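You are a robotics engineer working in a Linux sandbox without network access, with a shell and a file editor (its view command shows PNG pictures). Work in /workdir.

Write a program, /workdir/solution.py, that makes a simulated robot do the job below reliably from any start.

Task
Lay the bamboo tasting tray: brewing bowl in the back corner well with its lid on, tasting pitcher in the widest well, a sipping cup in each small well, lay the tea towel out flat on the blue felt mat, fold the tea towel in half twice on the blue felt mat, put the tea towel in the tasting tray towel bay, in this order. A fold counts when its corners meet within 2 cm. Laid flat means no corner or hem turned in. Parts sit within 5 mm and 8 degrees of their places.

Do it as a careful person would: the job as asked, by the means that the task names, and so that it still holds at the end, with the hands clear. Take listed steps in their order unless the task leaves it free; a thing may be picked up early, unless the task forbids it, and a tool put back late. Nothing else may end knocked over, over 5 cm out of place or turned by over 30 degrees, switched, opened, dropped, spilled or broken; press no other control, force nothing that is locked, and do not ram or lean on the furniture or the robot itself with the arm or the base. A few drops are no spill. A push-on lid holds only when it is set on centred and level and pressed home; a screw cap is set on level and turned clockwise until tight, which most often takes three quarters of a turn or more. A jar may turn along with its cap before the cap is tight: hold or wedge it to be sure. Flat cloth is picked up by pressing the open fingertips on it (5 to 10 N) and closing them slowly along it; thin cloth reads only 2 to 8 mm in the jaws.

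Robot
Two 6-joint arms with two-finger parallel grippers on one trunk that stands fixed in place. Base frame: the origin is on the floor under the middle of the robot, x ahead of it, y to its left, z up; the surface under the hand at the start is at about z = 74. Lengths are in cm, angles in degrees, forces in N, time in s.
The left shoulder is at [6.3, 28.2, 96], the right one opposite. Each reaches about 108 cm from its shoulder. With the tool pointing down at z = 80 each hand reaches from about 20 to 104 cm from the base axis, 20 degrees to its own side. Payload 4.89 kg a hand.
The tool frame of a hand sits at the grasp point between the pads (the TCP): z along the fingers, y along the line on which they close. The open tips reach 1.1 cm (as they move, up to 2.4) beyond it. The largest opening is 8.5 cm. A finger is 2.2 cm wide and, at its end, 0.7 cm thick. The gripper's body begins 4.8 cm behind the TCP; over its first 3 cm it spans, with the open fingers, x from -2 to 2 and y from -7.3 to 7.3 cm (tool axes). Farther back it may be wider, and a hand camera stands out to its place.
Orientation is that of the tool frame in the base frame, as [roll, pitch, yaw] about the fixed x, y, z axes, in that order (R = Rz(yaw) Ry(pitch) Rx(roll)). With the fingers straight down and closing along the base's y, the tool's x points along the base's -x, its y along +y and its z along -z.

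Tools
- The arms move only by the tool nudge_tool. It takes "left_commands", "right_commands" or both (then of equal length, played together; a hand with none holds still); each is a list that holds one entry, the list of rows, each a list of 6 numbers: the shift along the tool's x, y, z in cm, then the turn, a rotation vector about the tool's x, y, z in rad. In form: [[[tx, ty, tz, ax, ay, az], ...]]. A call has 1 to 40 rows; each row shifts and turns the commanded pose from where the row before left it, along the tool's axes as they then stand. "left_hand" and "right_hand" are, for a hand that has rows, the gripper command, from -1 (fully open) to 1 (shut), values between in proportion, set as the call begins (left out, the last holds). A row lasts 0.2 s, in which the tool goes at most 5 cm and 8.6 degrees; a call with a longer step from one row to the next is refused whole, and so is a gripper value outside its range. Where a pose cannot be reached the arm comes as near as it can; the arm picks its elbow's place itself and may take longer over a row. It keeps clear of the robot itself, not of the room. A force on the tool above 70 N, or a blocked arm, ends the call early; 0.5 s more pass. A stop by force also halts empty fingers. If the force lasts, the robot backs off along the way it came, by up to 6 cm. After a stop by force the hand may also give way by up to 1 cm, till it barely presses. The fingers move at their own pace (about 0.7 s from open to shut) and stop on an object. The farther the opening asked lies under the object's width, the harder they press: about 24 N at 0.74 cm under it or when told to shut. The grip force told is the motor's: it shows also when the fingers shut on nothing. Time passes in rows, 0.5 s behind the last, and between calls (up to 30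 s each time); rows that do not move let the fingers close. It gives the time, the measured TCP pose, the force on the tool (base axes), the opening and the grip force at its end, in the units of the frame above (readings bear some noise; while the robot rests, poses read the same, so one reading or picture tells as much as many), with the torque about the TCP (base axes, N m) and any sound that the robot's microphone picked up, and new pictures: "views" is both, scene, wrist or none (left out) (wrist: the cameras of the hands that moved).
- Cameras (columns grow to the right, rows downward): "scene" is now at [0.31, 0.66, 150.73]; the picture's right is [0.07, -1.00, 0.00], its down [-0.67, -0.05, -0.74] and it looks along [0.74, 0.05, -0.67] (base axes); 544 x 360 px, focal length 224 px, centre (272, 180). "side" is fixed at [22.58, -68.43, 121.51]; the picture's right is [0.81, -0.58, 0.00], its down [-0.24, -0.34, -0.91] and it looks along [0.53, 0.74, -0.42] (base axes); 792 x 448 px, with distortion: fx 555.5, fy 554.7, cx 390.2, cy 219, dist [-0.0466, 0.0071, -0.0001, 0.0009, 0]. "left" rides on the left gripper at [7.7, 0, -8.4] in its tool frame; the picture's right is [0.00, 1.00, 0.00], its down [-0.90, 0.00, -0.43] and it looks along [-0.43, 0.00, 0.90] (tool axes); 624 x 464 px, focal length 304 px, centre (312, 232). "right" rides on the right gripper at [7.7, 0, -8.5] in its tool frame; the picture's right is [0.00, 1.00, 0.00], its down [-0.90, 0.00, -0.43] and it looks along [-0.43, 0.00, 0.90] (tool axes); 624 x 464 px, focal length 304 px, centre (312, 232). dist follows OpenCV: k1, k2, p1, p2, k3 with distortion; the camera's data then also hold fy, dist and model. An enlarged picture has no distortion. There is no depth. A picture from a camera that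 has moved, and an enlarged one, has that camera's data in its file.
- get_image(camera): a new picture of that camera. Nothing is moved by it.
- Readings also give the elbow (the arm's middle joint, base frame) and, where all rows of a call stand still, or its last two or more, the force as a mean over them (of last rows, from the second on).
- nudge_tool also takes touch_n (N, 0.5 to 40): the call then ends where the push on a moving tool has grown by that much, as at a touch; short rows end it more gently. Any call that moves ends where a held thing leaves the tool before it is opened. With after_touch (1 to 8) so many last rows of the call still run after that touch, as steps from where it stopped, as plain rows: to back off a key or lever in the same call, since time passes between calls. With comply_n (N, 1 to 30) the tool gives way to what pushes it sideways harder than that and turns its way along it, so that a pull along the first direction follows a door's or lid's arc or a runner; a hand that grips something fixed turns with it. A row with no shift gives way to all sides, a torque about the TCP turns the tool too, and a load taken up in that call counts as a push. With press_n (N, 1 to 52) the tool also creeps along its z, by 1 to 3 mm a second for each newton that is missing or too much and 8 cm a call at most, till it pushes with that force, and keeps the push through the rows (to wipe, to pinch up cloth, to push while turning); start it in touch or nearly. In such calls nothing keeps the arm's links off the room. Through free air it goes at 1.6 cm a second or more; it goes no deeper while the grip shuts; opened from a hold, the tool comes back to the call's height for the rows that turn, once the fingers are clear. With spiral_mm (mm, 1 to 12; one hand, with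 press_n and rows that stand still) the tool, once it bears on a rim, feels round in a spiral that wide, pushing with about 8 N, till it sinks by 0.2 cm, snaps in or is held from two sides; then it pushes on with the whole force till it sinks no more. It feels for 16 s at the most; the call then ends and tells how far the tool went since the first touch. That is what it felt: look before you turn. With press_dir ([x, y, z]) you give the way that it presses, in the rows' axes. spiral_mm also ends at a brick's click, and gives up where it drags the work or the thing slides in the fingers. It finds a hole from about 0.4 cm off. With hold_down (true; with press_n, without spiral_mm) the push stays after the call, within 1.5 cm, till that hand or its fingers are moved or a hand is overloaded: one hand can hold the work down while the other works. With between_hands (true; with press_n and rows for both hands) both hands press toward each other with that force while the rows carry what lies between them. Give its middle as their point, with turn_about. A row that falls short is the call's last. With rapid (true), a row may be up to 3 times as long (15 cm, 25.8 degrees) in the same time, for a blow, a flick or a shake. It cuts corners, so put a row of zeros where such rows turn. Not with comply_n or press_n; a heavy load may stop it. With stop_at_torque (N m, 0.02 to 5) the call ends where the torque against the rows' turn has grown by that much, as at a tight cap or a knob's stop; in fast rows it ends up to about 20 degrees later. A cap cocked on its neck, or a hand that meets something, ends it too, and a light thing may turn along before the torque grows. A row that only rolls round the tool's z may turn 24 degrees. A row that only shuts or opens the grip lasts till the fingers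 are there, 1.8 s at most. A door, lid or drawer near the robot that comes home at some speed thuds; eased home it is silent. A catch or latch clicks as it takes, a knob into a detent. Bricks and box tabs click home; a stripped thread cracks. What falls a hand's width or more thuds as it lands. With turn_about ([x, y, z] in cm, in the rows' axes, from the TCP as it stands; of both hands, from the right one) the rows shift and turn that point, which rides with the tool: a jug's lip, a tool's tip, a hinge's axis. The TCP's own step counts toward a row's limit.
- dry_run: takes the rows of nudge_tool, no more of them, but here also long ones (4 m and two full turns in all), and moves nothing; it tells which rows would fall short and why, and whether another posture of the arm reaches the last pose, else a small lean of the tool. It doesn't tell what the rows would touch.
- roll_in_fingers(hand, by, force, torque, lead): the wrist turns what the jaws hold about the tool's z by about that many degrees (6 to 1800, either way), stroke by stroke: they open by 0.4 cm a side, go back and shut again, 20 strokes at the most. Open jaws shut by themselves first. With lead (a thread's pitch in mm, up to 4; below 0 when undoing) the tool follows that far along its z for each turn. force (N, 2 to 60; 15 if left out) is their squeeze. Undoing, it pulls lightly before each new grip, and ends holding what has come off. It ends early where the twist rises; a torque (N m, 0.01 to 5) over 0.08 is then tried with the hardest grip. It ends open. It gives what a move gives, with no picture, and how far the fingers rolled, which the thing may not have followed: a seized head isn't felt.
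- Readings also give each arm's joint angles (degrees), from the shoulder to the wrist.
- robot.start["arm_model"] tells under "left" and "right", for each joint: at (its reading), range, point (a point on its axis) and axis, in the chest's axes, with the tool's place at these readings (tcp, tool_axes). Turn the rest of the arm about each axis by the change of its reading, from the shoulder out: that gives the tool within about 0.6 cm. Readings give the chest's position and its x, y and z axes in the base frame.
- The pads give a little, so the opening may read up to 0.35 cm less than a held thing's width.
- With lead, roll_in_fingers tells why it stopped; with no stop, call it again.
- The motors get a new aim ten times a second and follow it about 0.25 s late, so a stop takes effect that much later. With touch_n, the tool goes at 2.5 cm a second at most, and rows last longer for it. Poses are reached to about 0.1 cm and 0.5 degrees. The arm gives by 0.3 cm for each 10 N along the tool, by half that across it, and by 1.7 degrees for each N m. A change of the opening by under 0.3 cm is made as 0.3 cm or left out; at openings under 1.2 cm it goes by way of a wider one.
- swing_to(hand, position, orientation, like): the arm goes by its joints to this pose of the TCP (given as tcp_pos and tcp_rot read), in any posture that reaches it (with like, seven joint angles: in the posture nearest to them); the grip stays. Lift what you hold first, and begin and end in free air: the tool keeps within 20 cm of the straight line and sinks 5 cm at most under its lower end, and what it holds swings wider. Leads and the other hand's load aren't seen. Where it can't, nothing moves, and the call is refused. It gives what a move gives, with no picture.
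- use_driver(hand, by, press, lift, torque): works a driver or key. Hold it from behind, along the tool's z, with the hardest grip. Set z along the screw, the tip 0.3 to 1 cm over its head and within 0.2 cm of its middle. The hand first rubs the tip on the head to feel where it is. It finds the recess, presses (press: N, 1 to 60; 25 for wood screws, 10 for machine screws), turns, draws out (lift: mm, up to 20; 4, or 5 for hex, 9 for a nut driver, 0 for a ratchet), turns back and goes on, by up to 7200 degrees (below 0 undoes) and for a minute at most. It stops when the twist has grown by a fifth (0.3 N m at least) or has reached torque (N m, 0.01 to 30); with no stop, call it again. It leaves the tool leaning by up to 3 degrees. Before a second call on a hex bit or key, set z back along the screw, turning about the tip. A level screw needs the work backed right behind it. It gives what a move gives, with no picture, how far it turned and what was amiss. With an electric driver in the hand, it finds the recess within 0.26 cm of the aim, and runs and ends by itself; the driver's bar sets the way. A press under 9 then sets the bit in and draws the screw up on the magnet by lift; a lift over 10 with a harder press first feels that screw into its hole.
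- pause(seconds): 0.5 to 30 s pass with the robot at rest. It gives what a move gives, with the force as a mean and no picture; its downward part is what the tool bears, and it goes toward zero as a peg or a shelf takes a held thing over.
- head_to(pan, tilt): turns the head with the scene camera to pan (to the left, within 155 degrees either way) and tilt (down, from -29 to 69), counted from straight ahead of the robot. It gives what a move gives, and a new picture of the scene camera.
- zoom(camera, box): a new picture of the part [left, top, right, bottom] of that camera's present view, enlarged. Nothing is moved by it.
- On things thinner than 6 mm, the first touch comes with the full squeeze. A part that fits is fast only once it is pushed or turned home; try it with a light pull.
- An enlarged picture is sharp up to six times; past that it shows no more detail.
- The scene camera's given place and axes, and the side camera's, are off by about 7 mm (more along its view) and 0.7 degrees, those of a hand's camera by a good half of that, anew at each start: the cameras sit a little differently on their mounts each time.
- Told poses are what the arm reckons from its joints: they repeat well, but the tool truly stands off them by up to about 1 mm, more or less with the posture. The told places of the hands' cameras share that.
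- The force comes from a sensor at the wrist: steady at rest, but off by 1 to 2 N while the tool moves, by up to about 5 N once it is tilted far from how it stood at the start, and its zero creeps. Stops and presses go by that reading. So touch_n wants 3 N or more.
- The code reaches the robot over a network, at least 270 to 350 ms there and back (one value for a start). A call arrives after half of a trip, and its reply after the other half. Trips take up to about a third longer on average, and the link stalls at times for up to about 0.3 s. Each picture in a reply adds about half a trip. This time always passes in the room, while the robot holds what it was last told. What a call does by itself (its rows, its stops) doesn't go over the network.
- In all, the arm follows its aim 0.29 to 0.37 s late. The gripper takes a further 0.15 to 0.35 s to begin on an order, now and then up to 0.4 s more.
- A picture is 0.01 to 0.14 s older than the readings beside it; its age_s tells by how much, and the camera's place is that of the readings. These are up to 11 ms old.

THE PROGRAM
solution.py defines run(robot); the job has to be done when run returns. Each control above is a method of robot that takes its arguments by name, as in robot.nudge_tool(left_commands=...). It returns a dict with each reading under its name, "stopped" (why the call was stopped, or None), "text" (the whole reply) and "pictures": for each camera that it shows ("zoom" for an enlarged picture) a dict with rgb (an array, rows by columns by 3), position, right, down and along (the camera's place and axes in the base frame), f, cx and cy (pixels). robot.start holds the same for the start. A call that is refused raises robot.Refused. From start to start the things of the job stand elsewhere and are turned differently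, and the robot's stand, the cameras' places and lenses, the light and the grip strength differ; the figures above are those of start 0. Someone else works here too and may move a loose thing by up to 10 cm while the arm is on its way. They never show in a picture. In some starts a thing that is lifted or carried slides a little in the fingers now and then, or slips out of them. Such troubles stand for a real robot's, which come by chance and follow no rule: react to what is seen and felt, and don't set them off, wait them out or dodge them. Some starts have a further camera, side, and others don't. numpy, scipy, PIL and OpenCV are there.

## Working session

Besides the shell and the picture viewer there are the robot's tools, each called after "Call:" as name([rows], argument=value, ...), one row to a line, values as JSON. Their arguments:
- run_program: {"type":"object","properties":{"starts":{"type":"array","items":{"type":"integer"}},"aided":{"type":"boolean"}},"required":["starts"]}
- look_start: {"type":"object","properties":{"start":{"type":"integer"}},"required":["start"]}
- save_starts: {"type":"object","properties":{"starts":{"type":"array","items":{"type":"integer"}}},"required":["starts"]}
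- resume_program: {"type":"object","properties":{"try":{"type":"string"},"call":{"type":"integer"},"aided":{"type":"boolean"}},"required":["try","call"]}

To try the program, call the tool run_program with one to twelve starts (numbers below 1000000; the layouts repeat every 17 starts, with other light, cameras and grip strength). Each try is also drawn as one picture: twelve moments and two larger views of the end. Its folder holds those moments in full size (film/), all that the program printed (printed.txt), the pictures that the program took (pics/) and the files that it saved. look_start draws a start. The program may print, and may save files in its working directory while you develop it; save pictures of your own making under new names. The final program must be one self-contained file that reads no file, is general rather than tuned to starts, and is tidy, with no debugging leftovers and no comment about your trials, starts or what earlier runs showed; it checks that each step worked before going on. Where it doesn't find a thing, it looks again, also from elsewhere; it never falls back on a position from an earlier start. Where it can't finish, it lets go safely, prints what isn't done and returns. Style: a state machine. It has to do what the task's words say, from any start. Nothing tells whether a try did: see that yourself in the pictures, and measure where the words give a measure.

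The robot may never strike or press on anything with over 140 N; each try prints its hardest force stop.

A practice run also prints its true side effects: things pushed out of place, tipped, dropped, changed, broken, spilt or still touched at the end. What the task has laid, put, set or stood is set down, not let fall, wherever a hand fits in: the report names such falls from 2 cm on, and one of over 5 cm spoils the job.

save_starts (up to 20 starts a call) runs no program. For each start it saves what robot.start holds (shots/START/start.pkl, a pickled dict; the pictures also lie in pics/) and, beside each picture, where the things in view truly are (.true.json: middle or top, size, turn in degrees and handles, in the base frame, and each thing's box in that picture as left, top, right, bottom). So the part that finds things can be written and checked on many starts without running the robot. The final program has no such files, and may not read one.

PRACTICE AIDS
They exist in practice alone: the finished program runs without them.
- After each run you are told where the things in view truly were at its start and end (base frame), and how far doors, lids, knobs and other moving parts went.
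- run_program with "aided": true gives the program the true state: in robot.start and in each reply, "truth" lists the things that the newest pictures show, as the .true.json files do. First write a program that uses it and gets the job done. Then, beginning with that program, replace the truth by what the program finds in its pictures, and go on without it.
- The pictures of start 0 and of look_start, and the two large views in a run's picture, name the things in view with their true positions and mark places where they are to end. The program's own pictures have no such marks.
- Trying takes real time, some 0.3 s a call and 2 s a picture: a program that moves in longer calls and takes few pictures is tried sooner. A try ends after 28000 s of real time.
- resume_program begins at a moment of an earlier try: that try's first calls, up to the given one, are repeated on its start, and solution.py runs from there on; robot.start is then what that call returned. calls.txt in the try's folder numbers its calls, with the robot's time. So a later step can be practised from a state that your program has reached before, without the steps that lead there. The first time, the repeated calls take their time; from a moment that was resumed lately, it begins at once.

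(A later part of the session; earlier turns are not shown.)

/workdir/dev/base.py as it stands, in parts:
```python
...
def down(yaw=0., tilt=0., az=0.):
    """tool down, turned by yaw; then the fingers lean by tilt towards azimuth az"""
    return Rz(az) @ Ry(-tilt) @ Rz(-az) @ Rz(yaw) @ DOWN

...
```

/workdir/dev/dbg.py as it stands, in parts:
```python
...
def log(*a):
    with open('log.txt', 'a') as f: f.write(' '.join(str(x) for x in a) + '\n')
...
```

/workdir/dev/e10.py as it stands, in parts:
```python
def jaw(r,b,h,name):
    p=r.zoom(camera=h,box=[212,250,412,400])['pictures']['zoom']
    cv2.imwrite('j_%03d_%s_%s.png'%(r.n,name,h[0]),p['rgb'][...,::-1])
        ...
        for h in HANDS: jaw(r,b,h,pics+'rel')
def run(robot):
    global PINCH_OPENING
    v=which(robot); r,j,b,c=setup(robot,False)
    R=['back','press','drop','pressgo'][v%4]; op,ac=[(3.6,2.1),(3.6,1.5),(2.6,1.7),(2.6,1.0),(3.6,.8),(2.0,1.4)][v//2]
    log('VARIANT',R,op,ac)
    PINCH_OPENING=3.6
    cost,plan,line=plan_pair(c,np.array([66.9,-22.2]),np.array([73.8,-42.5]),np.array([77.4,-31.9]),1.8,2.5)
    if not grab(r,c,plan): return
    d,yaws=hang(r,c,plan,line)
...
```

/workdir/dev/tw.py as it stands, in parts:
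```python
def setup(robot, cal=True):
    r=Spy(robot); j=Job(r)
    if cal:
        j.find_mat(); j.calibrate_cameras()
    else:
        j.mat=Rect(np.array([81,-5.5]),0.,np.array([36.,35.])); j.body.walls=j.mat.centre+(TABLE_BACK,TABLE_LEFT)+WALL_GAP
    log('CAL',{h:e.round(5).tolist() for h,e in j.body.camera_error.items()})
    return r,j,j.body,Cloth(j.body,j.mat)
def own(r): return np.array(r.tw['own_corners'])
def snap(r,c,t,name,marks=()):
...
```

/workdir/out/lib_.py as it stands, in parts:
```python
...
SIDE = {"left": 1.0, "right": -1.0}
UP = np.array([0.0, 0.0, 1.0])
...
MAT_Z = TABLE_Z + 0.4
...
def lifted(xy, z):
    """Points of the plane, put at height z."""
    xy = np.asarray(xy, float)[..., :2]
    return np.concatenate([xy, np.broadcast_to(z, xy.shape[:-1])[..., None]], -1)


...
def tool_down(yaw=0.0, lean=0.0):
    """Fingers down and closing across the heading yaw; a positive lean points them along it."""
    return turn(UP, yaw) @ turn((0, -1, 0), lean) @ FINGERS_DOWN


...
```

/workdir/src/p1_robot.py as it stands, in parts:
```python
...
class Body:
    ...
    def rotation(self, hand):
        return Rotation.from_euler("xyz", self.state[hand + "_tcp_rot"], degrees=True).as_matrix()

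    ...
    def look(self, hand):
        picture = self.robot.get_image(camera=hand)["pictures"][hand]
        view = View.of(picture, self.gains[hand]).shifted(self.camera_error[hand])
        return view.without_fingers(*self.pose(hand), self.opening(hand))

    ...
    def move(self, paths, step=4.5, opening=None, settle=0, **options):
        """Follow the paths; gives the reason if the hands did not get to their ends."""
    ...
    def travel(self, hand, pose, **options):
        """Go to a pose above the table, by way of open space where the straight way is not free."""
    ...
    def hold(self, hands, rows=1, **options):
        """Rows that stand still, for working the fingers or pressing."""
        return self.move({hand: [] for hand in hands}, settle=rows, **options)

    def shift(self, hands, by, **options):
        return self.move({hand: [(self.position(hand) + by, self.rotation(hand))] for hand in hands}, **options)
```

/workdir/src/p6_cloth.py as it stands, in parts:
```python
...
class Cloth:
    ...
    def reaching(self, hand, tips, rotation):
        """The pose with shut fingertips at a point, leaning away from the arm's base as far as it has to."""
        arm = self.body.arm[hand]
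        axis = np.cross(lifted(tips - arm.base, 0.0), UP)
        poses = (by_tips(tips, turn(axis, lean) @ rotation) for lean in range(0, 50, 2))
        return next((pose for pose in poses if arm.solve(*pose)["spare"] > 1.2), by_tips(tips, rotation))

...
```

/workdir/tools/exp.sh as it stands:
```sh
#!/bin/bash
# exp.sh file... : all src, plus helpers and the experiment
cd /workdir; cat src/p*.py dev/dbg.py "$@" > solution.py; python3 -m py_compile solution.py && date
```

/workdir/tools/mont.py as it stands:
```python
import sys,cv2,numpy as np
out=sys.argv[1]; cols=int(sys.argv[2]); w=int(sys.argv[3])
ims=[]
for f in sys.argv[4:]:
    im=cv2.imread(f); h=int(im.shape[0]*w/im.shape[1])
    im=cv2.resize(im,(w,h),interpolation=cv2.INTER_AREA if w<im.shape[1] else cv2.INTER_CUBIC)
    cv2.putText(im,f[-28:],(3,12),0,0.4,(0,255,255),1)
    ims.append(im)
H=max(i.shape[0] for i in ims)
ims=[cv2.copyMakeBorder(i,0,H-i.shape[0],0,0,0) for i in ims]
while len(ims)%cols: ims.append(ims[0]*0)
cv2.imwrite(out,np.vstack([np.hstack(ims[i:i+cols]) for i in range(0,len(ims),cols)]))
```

View /workdir/out/m.png

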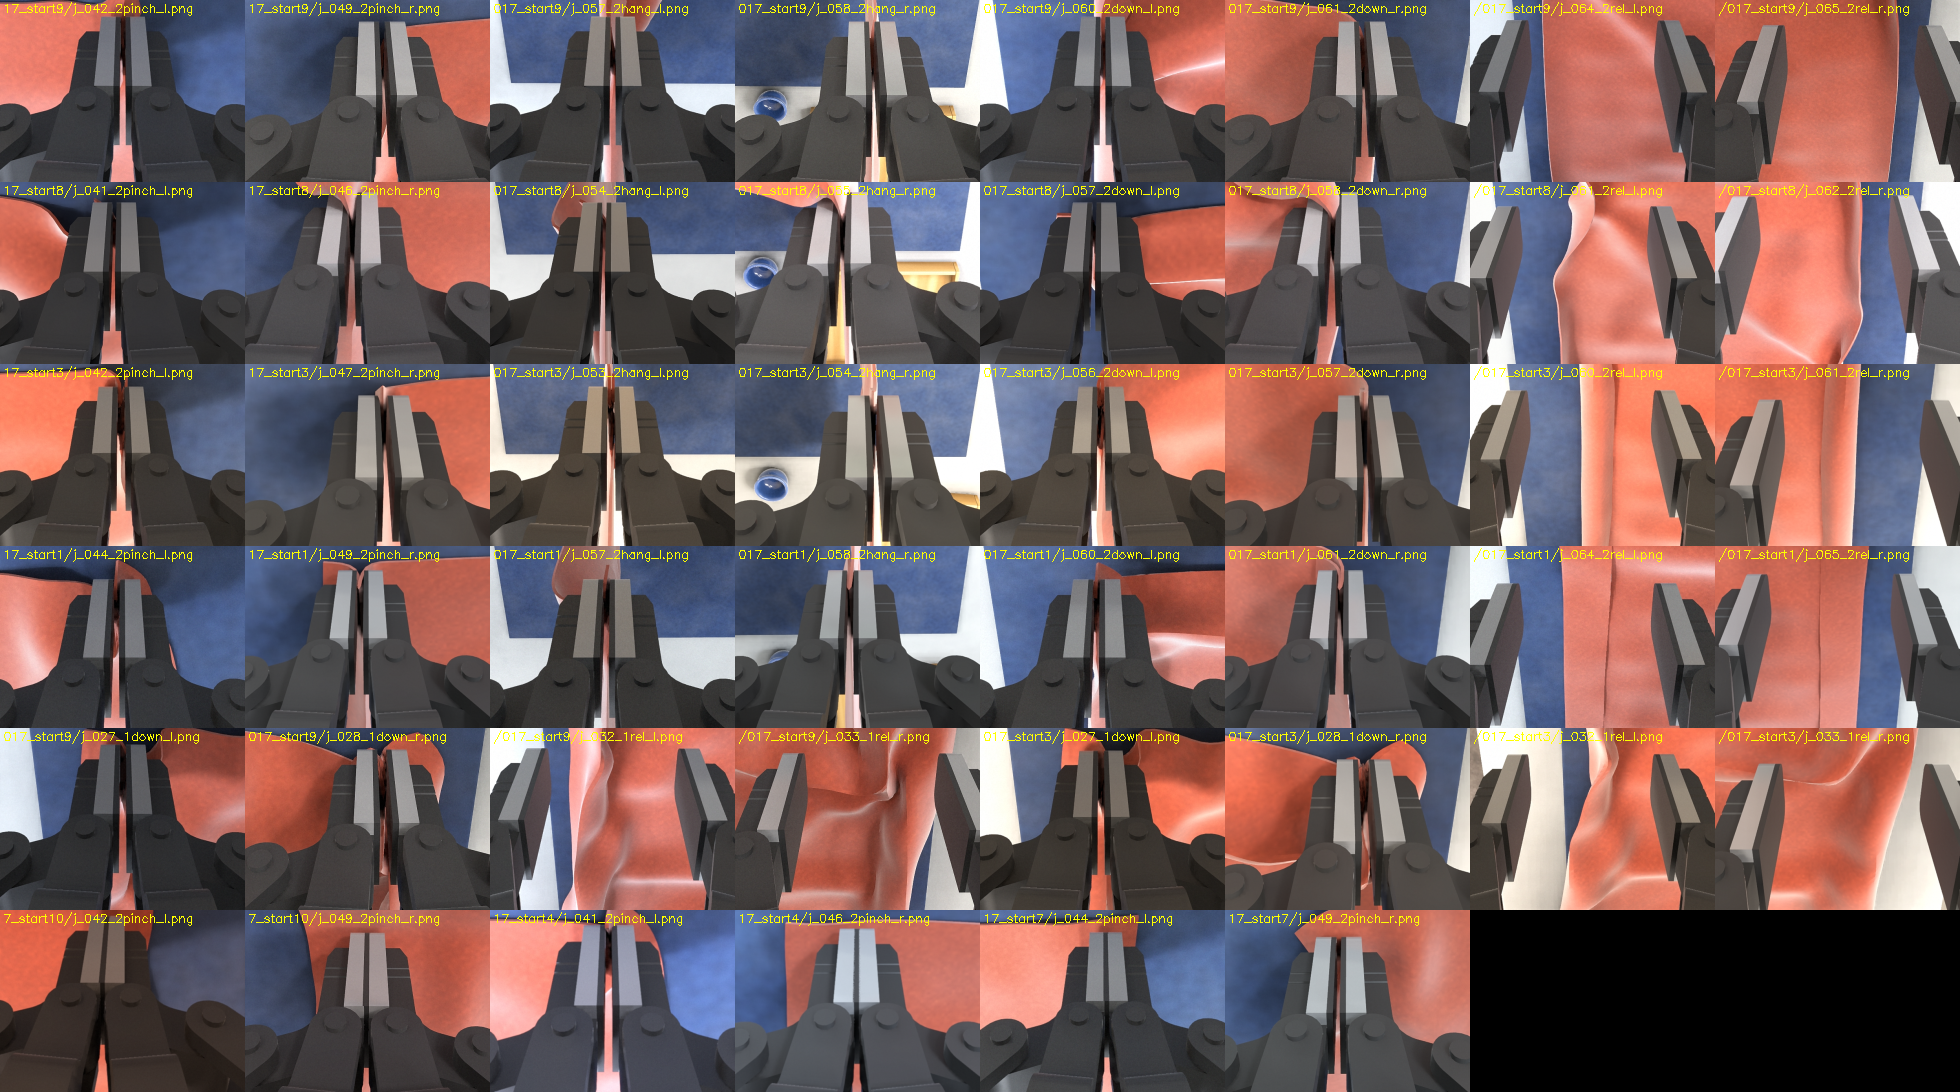

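```bash
cd /workdir
sed -n '60,80p' runs/017_start9/calls.txt | cut -c1-150
python - <<'E'
s=open('/workdir/dev/e10.py').read()
i=s.index('def run(robot)')
open('/workdir/dev/tw.py','a').write('\n'+s[:i].replace('[212,250,412,400]','[212,170,412,320]'))
E
cat > dev/e11.py <<'E'
def side(r,b,h,name):
    cv2.imwrite('j_%03d_%s.png'%(r.n+1,name),r.get_image(camera=h)['pictures'][h]['rgb'][...,::-1])
def run(robot):
    r,j,b,c=setup(robot,False)
    r.get_image(camera='left'); log('T0',own(r).tolist())
    b.state=r.pause(seconds=10); r.get_image(camera='left'); log('T10',own(r).tolist())
    O=own(r); cen=O.mean(0)[:2]
    # press each raised corner down, coming from inside
    for k in np.argsort(-O[:,2])[:3]:
        p=own(r)[k,:2]; h='left' if p[1]>cen[1] else 'right'; u=np.sign(p-cen)
        rot=tool_down(-90*SIDE[h])
        a=p-u*(2.5,1.5); e=p+u*(-.3,-.8)
        b.travel(h,c.reaching(h,lifted(a,MAT_Z+6),rot),opening=0.); side(r,b,h,'before')
        b.move({h:[c.reaching(h,lifted(a,MAT_Z+.7),rot),c.reaching(h,lifted(e,MAT_Z+.5),rot)]},step=.6,settle=1)
        b.hold([h],rows=10,press_n=8,press_dir=(-UP@b.rotation(h)).tolist()); r.get_image(camera=h); log('PRESSED',k,own(r)[k])
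        b.shift([h],6*UP,step=1.5,settle=2); side(r,b,h,'after'); log('AFTER',k,own(r)[k])
        b.shift([h],14*UP)
    t=c.look(c.mat.centre); snap(r,c,t,'end')
E
tools/exp.sh dev/tw.py dev/e11.py
```

```text
60 116.6 s zoom
61 117.0 s zoom
62 119.1 s nudge_tool
63 120.6 s nudge_tool
64 120.9 s zoom
65 121.4 s zoom
66 123.7 s nudge_tool
67 124.0 s get_image
68 124.4 s get_image
69 127.6 s nudge_tool
70 129.5 s nudge_tool
71 131.0 s nudge_tool
72 134.1 s nudge_tool
73 135.6 s nudge_tool
74 138.2 s nudge_tool
75 138.5 s get_image
76 138.9 s get_image
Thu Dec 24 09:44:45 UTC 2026
```

Call:
resume_program(try="017_start9", call=68, aided=true)

```text
start 9: the program crashed; ended at 182 s after 29 calls; force stops 0; side effects: none; picture: runs/018_start9/film.png
truly, at the start (base frame, cm): bamboo tasting tray middle [74.6, 33.8, 75.1], turned -89.0 degrees; brewing bowl middle [97.5, 47.7, 76.4], turned -1.0 degrees; tasting pitcher middle [94.3, 27.3, 76.4], turned -4.0 degrees; sipping cup middle [91.3, 14.4, 75.4], turned -11.0 degrees; sipping cup middle [101.4, 19.7, 75.4], turned -2.0 degrees; brewing bowl lid middle [91.2, 39.7, 75.3], turned 1.0 degrees; tea towel middle [77.4, -31.9, 75.4], its own corners [[80.0, -33.5, 74.1], [85.5, -37.3, 74.1], [72.6, -39.1, 74.1], [66.9, -22.2, 74.7]], 37% lying open; blue felt mat top [81.0, -5.5, 74.4], turned -90.0 degrees; tasting tray towel bay top [74.7, 27.0, 74.6], turned -89.0 degrees
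truly, at the end (base frame, cm): bamboo tasting tray middle [74.6, 33.8, 75.1], turned -89.0 degrees; brewing bowl middle [97.5, 47.7, 76.4], turned -1.0 degrees; tasting pitcher middle [94.3, 27.3, 76.4], turned -4.0 degrees; sipping cup middle [91.3, 14.4, 75.4], turned -11.0 degrees; sipping cup middle [101.4, 19.7, 75.4], turned -2.0 degrees; brewing bowl lid middle [91.2, 39.7, 75.3], turned 1.0 degrees; tea towel middle [79.3, -4.7, 74.6], its own corners [[66.0, 8.6, 76.3], [65.0, -17.9, 75.8], [93.9, -18.5, 75.4], [93.9, 8.7, 74.5]], 97% lying open; blue felt mat top [81.0, -5.5, 74.4], turned -90.0 degrees; tasting tray towel bay top [74.7, 27.0, 74.6], turned -89.0 degrees
Traceback (most recent call last):
  File "solution.py", line 1363, in run
    t=c.look(c.mat.centre); snap(r,c,t,'end')
  File "solution.py", line 913, in look
    self.views = [body.look(hand) for hand in HANDS]
                  ~~~~~~~~~^^^^^^
  File "solution.py", line 311, in look
    view = View.of(picture, self.gains[hand]).shifted(self.camera_error[hand])
                            ~~~~~~~~~~^^^^^^
KeyError: 'left'
```

```bash
cd /workdir; grep -E "^T|PRESSED|AFTER" runs/018_start9/log.txt; python tools/mont.py out/m.png 3 624 runs/018_start9/j_*
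```

```text
T0 [[66.6, 8.4, 76.7], [65.5, -17.8, 76.1], [93.3, -18.0, 76.3], [93.9, 8.7, 74.5]]
T10 [[66.6, 8.4, 76.7], [65.5, -17.8, 76.1], [93.3, -18.0, 76.3], [93.9, 8.7, 74.5]]
PRESSED 0 [65.3  8.9 75.4]
AFTER 0 [65.9  8.7 76.3]
PRESSED 2 [ 94.  -18.7  74.4]
AFTER 2 [ 93.9 -18.5  75.4]
PRESSED 1 [ 64.4 -17.9  74.5]
AFTER 1 [ 65.  -17.9  75.8]
```

View /workdir/out/m.png

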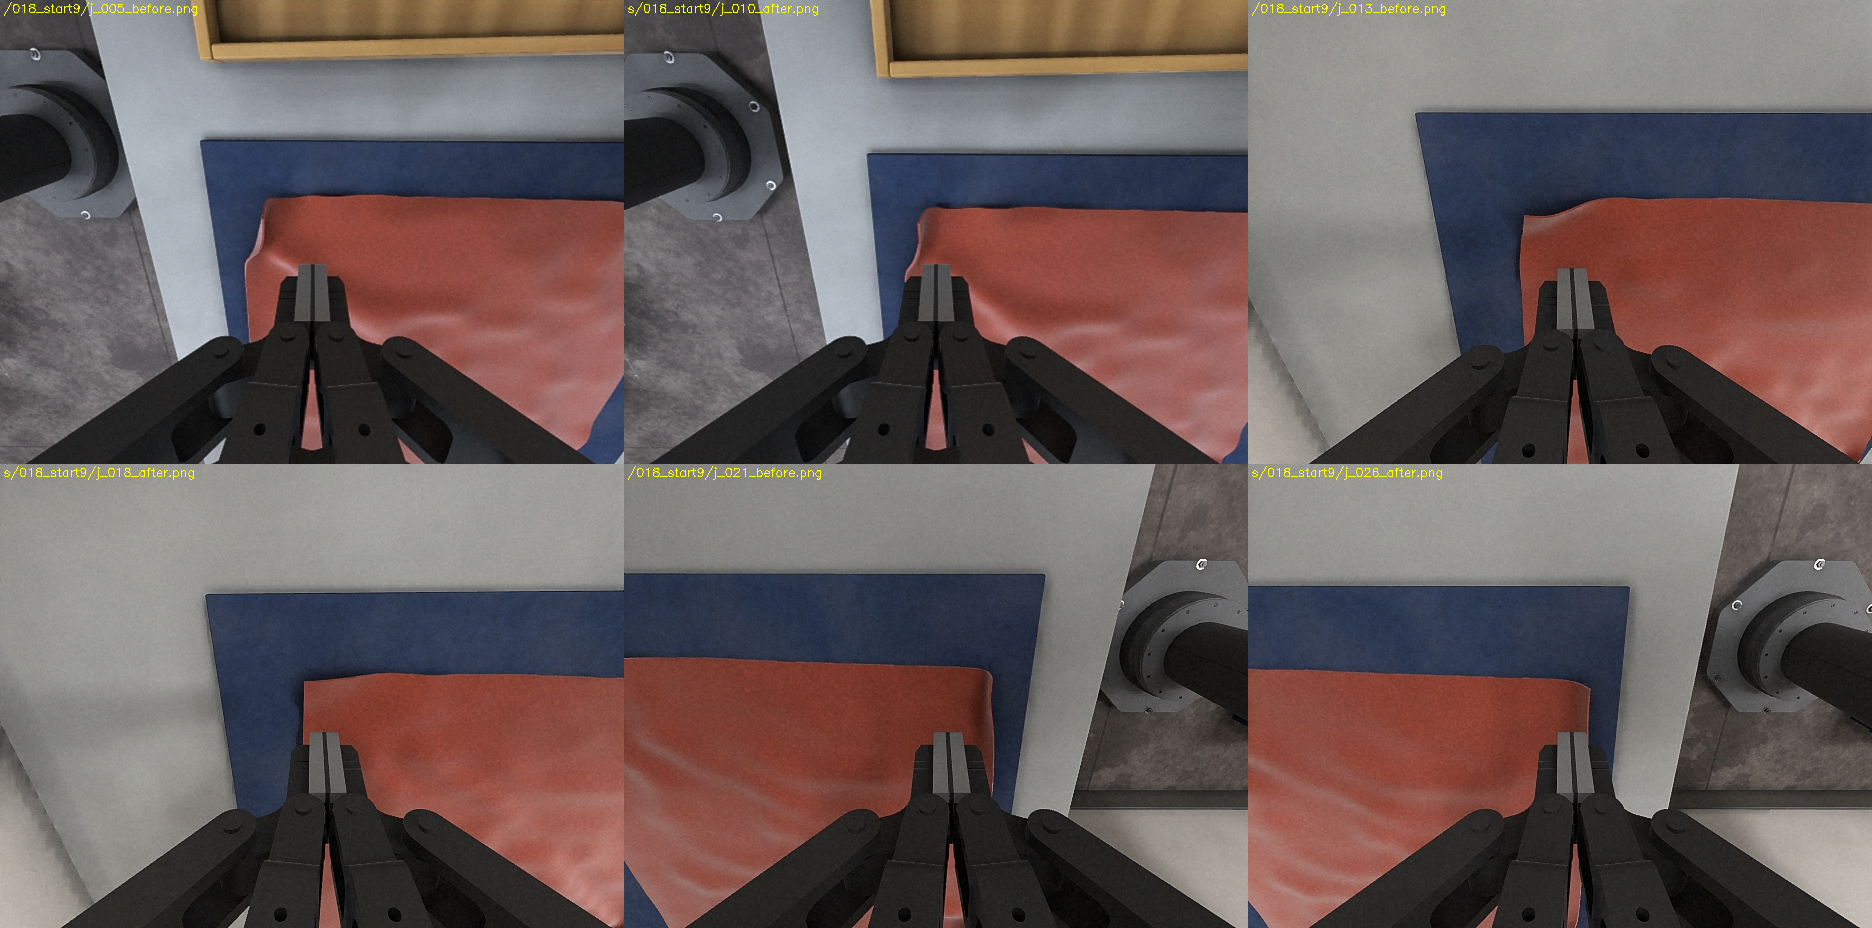

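```bash
cd /workdir
cat src/p8_job.py; sed -n 1,60p src/p3_tray.py; grep -n "def bay_of" -A6 src/p3_tray.py; cat dev/data.py | head -60
```

```text
# ---------------------------------------------------------------- the job

class Job:
    """A state machine: each state is a method that does one step, checks it and gives the next state."""

    def __init__(self, robot):
        self.robot = robot
        self.body = Body(robot)
        self.mat = self.table = None
        self.visits = Counter()
        self.to_do = ["lay the tea things in the tray", "lay the towel out flat", "fold the towel twice",
                      "put the towel in the bay"]
        self.fallback = self.find_mat
        self.bowl_offset = np.zeros(2)
        self.thing = self.grip = self.turn_by = self.target = None

    def run(self):
        state = self.find_mat
        while state is not None:
            self.visits[state.__name__] += 1
            if self.visits[state.__name__] > MOST_VISITS.get(state.__name__, 12):
                break
            try:
                state = state()
            except (Trouble, self.robot.Refused) as trouble:
                print(f"{state.__name__}: {trouble}")
                self.let_go()
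                state = self.fallback
        self.let_go()
        print("Not done: " + "; ".join(self.to_do) if self.to_do else "Done.")

    def let_go(self):
        """Set down whatever the hands hold, open them and lift them clear."""
        body = self.body
        for hand in HANDS:
            if body.squeeze(hand) > 2 and body.opening(hand) > 1.2:
                body.shift([hand], (TABLE_Z + 2 - body.position(hand)[2]) * UP, step=0.3, touch_n=4)
                body.hold([hand], opening=min(body.opening(hand) + 1.8, MAX_OPENING))
            if body.position(hand)[2] < TABLE_Z + 14:
                body.shift([hand], (TABLE_Z + 15 - body.position(hand)[2]) * UP)
            if body.opening(hand) < MAX_OPENING - 0.3:
                body.hold([hand], opening=MAX_OPENING)

    def park(self, hand):
        place = self.mat.centre + (-17, 34 * SIDE[hand])
        self.body.travel(hand, (lifted(place, TABLE_Z + 28), tool_down()), opening=MAX_OPENING)

    # ---- finding the work place

    def find_mat(self):
        """Find the mat with the head's camera, turning the head if it isn't in the picture."""
        pan = (0, 30, -30)[(self.visits["find_mat"] - 1) % 3]
        view = View.of(self.robot.head_to(pan=pan, tilt=45)["pictures"]["scene"], self.body.gains["scene"])
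        view = replace(view, clear=(view.hsv[..., 0] > 211).astype(np.float32) + (view.hsv[..., 0] < 190))
        self.mat = rough_place([view], BLUE, MAT_Z, Rect(np.array([82.0, 0.0]), 0.0, np.array([70.0, 150.0])), 6.0)
        if self.mat is None:
            return self.find_mat
        return self.calibrate_cameras

    def calibrate_cameras(self):
        """Each hand looks at the mat from several sides, which shows how its camera is really mounted."""
        body = self.body
        for hand, other in (("right", "left"), ("left", "right")):
            self.park(other)
            body.camera_error[hand], views = np.zeros(6), []
            for x, y, z, yaw, lean in ((-4, 3, 29, 80, 0), (-11, 8, 26, 0, 0), (0, 0, 14, 0, 0),
                                       (-1, 3, 16, -90, -15), (-4, 3, 29, -90, 0)):
                place = lifted(self.mat.centre + (x, y * SIDE[hand]), TABLE_Z + z)
                body.travel(hand, (place, tool_down(yaw * SIDE[hand], lean)), opening=MAX_OPENING, settle=1)
                views.append(body.look(hand))
            result = calibrate(views, self.mat.centre)
            if result is None:
                raise Trouble("the mat's outline is not clear")
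            body.camera_error[hand], self.mat = result
        body.walls = self.mat.centre + (TABLE_BACK, TABLE_LEFT) + WALL_GAP
        self.table = Table(body, self.mat)
        self.fallback = self.inspect_tray
        return self.inspect_tray

    # ---- the tea things

    def survey(self):
        """Look over the table's left part, and from further places if something is missing."""
        body, table, views = self.body, self.table, []
        area = Rect(self.mat.centre + (5, 25), 0.0, np.array([58.0, 80.0]))
        for places in (((-1, 8), (5, 24), (9, 41), (-5, 41)), ((-12, -5), (-8, 20), (10, 30), (-8, 48))):
            for place in sorted(places, key=lambda place: place[1], reverse=body.position("left")[1] > 22):
                body.travel("left", (lifted(self.mat.centre + place, TABLE_Z + 23), tool_down(-110, -25)), settle=1)
                views.append(body.look("left"))
            table.tray = find_tray(views, area, table.tray)
            if table.tray is None:
                continue
            table.things = find_things(views, area, table.tray, self.mat)
            lid = self.seated(LID, lifted(table.tray.at(*WELLS[0][1]), WELL_Z + LID_SEAT), 1.5)
            if lid is not None:
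                table.things = [thing for thing in table.things if thing.kind is not BOWL]
                table.things.append(Thing(BOWL, lifted(table.tray.at(*WELLS[0][1] + self.bowl_offset), WELL_Z)))
            if len(table.things) + (self.grip is not None) >= sum(kind.count for kind in KINDS):
                break
        if table.tray is None:
            raise Trouble("the tray is not to be seen")
        return views

    def seated(self, kind, goal, within=0.35):
        return next((thing for thing in self.table.things if thing.kind is kind
                     and dist(thing.foot[:2], goal[:2]) < within and abs(thing.foot[2] - goal[2]) < 0.5), None)

    def goal(self, kind, well):
        if kind is LID:
            return lifted(self.table.tray.at(*well + self.bowl_offset), WELL_Z + LID_SEAT)
        return lifted(self.table.tray.at(*well), WELL_Z)

    def inspect_tray(self):
        """See which things sit in their places, and choose the next one."""
        self.grip = None
        views, table, done = self.survey(), self.table, []
        for kind, well, _ in (WELLS[0], (LID, *WELLS[0][1:]), *WELLS[1:]):
            goal = self.goal(kind, well)
            thing = self.seated(kind, goal)
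            if thing is None:
                break
            done.append(thing)
            if kind is BOWL:
                self.bowl_offset = table.tray.local(thing.foot) - well
        else:
            self.to_do.pop(0)
            return self.after_tray()
        spare = [thing for thing in table.things if thing.kind is kind and not any(thing is d for d in done)]
        if not spare:
            raise Trouble(f"the {kind.name} is not to be seen")
        self.thing, self.target = min(spare, key=lambda thing: dist(thing.foot, goal)), goal
        self.turn_by = wrap(table.tray.yaw - spout_heading(views, self.thing)) if kind is PITCHER else None
        return self.take_thing

    def ignored(self):
        """The things that the held one may come close to."""
        return [self.thing] + [thing for thing in self.table.things if thing.kind is BOWL and self.thing.kind is LID
                               and thing.foot[2] > TABLE_Z + 1]

    def take_thing(self):
        """Come down on the thing, looking again on the way, and grip it."""
        body, table, thing = self.body, self.table, self.thing
        kind = thing.kind
        grip = table.plan_grip(thing, self.target, self.ignored(), self.turn_by)
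        if grip is None:
            self.target, self.turn_by = table.free_spot(thing), None
            grip = table.plan_grip(thing, self.target, self.ignored(), None)
        if grip is None:
            raise Trouble(f"no way to take the {kind.name}")
        body.travel("left", raised(grip.pose(thing.foot), HOVER), opening=MAX_OPENING, settle=1)
        for height in (kind.bite + 1.5, 0.0):
            view = body.look("left")
            seen = locate([view], kind, thing.foot, 1.0)
            if seen.score < LEAST_SCORE or dist(seen.foot, thing.foot) > 0.7 or self.neighbour_moved(view):
                self.let_go()
                return self.inspect_tray
            thing.foot = seen.foot
            if height:
                body.go({"left": [raised(grip.pose(thing.foot), height)]}, step=2.5, opening=grip.opening, settle=1)
        if body.move({"left": [grip.pose(thing.foot)]}, step=0.3, touch_n=5):
            if body.position("left")[2] > grip.pose(thing.foot)[0][2] + 0.4:
                raise Trouble(f"the fingers met something beside the {kind.name}")
            body.shift(["left"], 0.12 * UP)
        body.hold(["left"], opening=max(kind.grip_width - 1.2, 0.0))
        if abs(body.opening("left") - kind.grip_width) > 0.55 or body.squeeze("left") < 5:
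            body.hold(["left"], opening=grip.opening)
            raise Trouble(f"the {kind.name} is not in the fingers")
        self.grip = grip
        return self.carry_thing

    def neighbour_moved(self, view):
        """Whether a thing that this picture should show is gone from its place."""
        for thing in self.table.things:
            rim = lifted(thing.foot[:2] + thing.kind.radius * direction(np.arange(0, 360, 30)).T, thing.top)
            if (thing is not self.thing and thing.foot[2] < TABLE_Z + 1 and dist(thing.foot, self.thing.foot) < 18
                    and view.sample(view.clear, rim[None]).min() > 0.9
                    and locate([view], thing.kind, thing.foot, 0.8).score < 0.7 * LEAST_SCORE):
                return True
        return False

    def carry_thing(self):
        """Lift the thing and carry it low to its place; it goes back if it slides or the tray has moved."""
        body, table, grip, thing = self.body, self.table, self.grip, self.thing
        foot = body.position("left") - grip.pose(np.zeros(3))[0]
        cost, release = table.best_release(grip, self.target, self.ignored(), self.turn_by)
        if cost == np.inf:
            raise Trouble(f"no room to set the {thing.kind.name} down")
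        path = table.carry_path(grip, foot, release, self.target, self.ignored())
        gripped = body.look("left")
        body.go({"left": path[:1]}, step=1.2, settle=2)
        if sameness(gripped, body.look("left"), thing) < LEAST_SAMENESS:
            print(f"The {thing.kind.name} has slid in the fingers.")
            self.target = foot
            return self.set_thing_down
        body.go({"left": path[1:]}, step=2.5, settle=1)
        if body.opening("left") < thing.kind.grip_width - 0.8:
            raise Trouble(f"the {thing.kind.name} has left the fingers")
        if table.tray.outside(self.target) < 0 and fit_tray([body.look("left")], table.tray, 0.45)[1] < 0.2:
            print("The tray is no longer where it was.")
            body.go({"left": path[-2::-1]}, step=2.5)
            self.target = foot
        else:
            self.grip = release
        return self.set_thing_down

    def set_thing_down(self):
        """Lower the thing till it touches; if it meets the edge of its seat, feel round for the lowest spot."""
        body = self.body
        position, rotation = self.grip.pose(self.target)

        def height_at(offset, rise):
            for stop, rise in ((0.7, rise), (-1.3, 0.0)):
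                z = body.position("left")[2] + rise
                body.go({"left": [raised(body.pose("left"), rise), (lifted(position[:2] + offset, z), rotation)]},
                        step=0.5)
                if body.shift(["left"], (position[2] + stop - z) * UP, step=0.13, touch_n=3.5):
                    break
            return body.position("left")[2] - position[2]

        offsets = [np.zeros(2), *(0.35 * direction(np.arange(0, 360, 60)).T)]
        heights = [height_at(offsets[0], 0.0)]
        if self.table.tray.outside(self.target) < 0:
            while heights[-1] > max(0.27, heights[0] - 0.25) and len(heights) < len(offsets):
                heights.append(height_at(offsets[len(heights)], 0.9))
            if heights[-1] > max(0.27, heights[0] - 0.25):
                height_at(offsets[0], 0.9)
        body.hold(["left"], opening=self.grip.opening)
        body.shift(["left"], (HOVER - 2) * UP, step=2.0)
        body.hold(["left"], opening=MAX_OPENING)
        return self.inspect_tray


MOST_VISITS = {"find_mat": 6, "calibrate_cameras": 3, "inspect_tray": 20, "take_thing": 16, "carry_thing": 14,
               "set_thing_down": 14}


def run(robot):
    Job(robot).run()
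# ---------------------------------------------------------------- the tray and the tea things

@dataclass(frozen=True)
class Kind:
    """A round tea thing: its circular edges as (radius, height), and where the pads take it."""
    name: str
    count: int
    radius: float
    height: float
    edges: tuple
    grip_width: float
    bite: float
    blue: bool = False


BOWL = Kind("brewing bowl", 1, 3.2, 4.8, ((3.2, 4.8), (2.97, 4.8)), 6.35, 2.0)
LID = Kind("lid", 1, 3.25, 2.58, ((3.23, 0.72), (1.02, 2.58), (0.82, 2.58)), 2.0, 0.82)
PITCHER = Kind("tasting pitcher", 1, 2.6, 4.8, ((2.51, 4.8), (2.2, 4.8)), 5.0, 2.2)
CUP = Kind("sipping cup", 2, 2.4, 2.75, ((2.36, 2.65), (2.06, 2.7)), 4.75, 1.7, blue=True)
KINDS = (BOWL, LID, PITCHER, CUP)

TRAY_SIZE = np.array([21.6, 35.6])
TRAY_WALL = 0.6
RIM_Z, DECK_Z, WELL_Z, BAY_Z = TABLE_Z + 2.2, TABLE_Z + 1.8, TABLE_Z + 1.3, TABLE_Z + 0.6
DECK_EDGE = 3.5
LID_SEAT = 4.2
LEAST_SCORE = 0.29
LEAST_SAMENESS = 0.4
HOVER = 10.0
# The wells in the tray's axes, in the order in which they are filled, with their radii.
WELLS = ((BOWL, (5.0, 13.5), 2.15), (PITCHER, (5.0, 6.8), 2.6), (CUP, (-5.0, 13.5), 1.85), (CUP, (-5.0, 6.8), 1.85))


@dataclass
class Thing:
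    kind: Kind
    foot: np.ndarray
    score: float = 1.0

    @property
    def top(self):
        return self.foot[2] + self.kind.height

    def clearance(self, points):
        return float(np.maximum(np.linalg.norm(points[:, :2] - self.foot[:2], axis=1) - self.kind.radius,
                                points[:, 2] - self.top).min())


class Patch:
    """A horizontal grid onto which pictures are laid; its first index runs along x."""

    def __init__(self, centre, half, step):
        self.step = step
        count = 2 * np.round(np.broadcast_to(half, 2) / step).astype(int) + 1
        self.low = np.asarray(centre, float)[:2] - step * (count // 2)
        self.points = self.place(np.moveaxis(np.indices(count), 0, -1))
        self.known_edges = {}

    def place(self, index):
        return self.low + self.step * np.asarray(index, float)
165:def bay_of(tray):
166-    near = TRAY_WALL - TRAY_SIZE[1] / 2
167-    return Rect(tray.at(0, (near + DECK_EDGE) / 2), tray.yaw,
168-                np.array([TRAY_SIZE[0] - 2 * TRAY_WALL, DECK_EDGE - near]))
169-
170-
171-def tray_clearance(tray, points):
import pickle, json, glob, sys, cv2, numpy as np
sys.path.insert(0,'/workdir')
def lib():
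    ns={}
    src=''.join(open(f).read() for f in sorted(glob.glob('/workdir/src/p*.py')))
    open('/workdir/out/lib_.py','w').write(src)
    sys.path.insert(0,'/workdir/out')
    import importlib, lib_
    return importlib.reload(lib_)
def views(s, run='010'):
    d=pickle.load(open(f'/workdir/runs/{run}_start{s}/views.pkl','rb'))
    for k in d: d[k]['rgb']=cv2.imdecode(d[k]['rgb'],1)
    return d
def truth(s):
    T=[]
    seen=set()
    for f in sorted(glob.glob(f'/workdir/shots/{s}/pics/*.true.json')):
        for t in json.load(open(f))['things']:
            k=(t['name'],tuple(t.get('centre',t.get('top'))))
            if k not in seen: seen.add(k); T.append(t)
    return T
def start(s): return pickle.load(open(f'/workdir/shots/{s}/start.pkl','rb'))
def save(f,rgb): cv2.imwrite('/workdir/out/'+f, rgb[...,::-1] if rgb.ndim==3 else rgb)
def grid(ims,cols):
    H=max(i.shape[0] for i in ims); W=max(i.shape[1] for i in ims)
    ims=[cv2.copyMakeBorder(i if i.ndim==3 else np.dstack([i]*3),0,H-i.shape[0],0,W-i.shape[1],0) for i in ims]
    while len(ims)%cols: ims.append(ims[0]*0)
    return np.vstack([np.hstack(ims[i:i+cols]) for i in range(0,len(ims),cols)])
S=[0,1,3,10,11,12]
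def mk(L,s,d,k,err=np.zeros(6)):
    hand='right' if k[0]=='r' else 'left'
    g=L.white_balance(start(s)['pictures'][hand]['rgb'])
    return L.View.of(d[k],g).shifted(err).without_fingers(*d[k]['tool'])
def errs(): return pickle.load(open('/workdir/out/E.pkl','rb'))
def u8(a): return np.clip(a*255,0,255).astype(np.uint8)

def runpic(run, n):
    f=glob.glob(f'/workdir/runs/{run}/pics/{n:03d}_*.json')
    f=[x for x in f if 'true' not in x][0] if isinstance(n,int) else None
    return loadpic(f)
def loadpic(f):
    d=json.load(open(f)); d['rgb']=cv2.imread(f[:-5]+'.png')[...,::-1]; d['name']=f.split('_')[-1][:-5]
    return d
def tool_of(p):
    T=np.array([[0,1,0],[-.9025,0,-.4307],[-.4307,0,.9025]]).T
    C=np.column_stack([p['right'],p['down'],p['along']])
    from scipy.spatial.transform import Rotation
    R=Rotation.from_matrix(C@T.T).as_matrix()
    return np.array(p['position'])-R@[7.7,0,-8.45],R
def runview(L, run, n, err=np.zeros(6), opening=8.5):
    p=runpic(run,n); g=L.white_balance(loadpic(f"/workdir/runs/{run}/pics/000_{p['name']}.json")['rgb'])
    v=L.View.of(p,g).shifted(err)
    return v.without_fingers(*tool_of(p),opening) if p['name'] in('left','right') else v
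def picnums(run,name): return sorted(int(f.split('/')[-1][:3]) for f in glob.glob(f'/workdir/runs/{run}/pics/*_{name}.png'))
```

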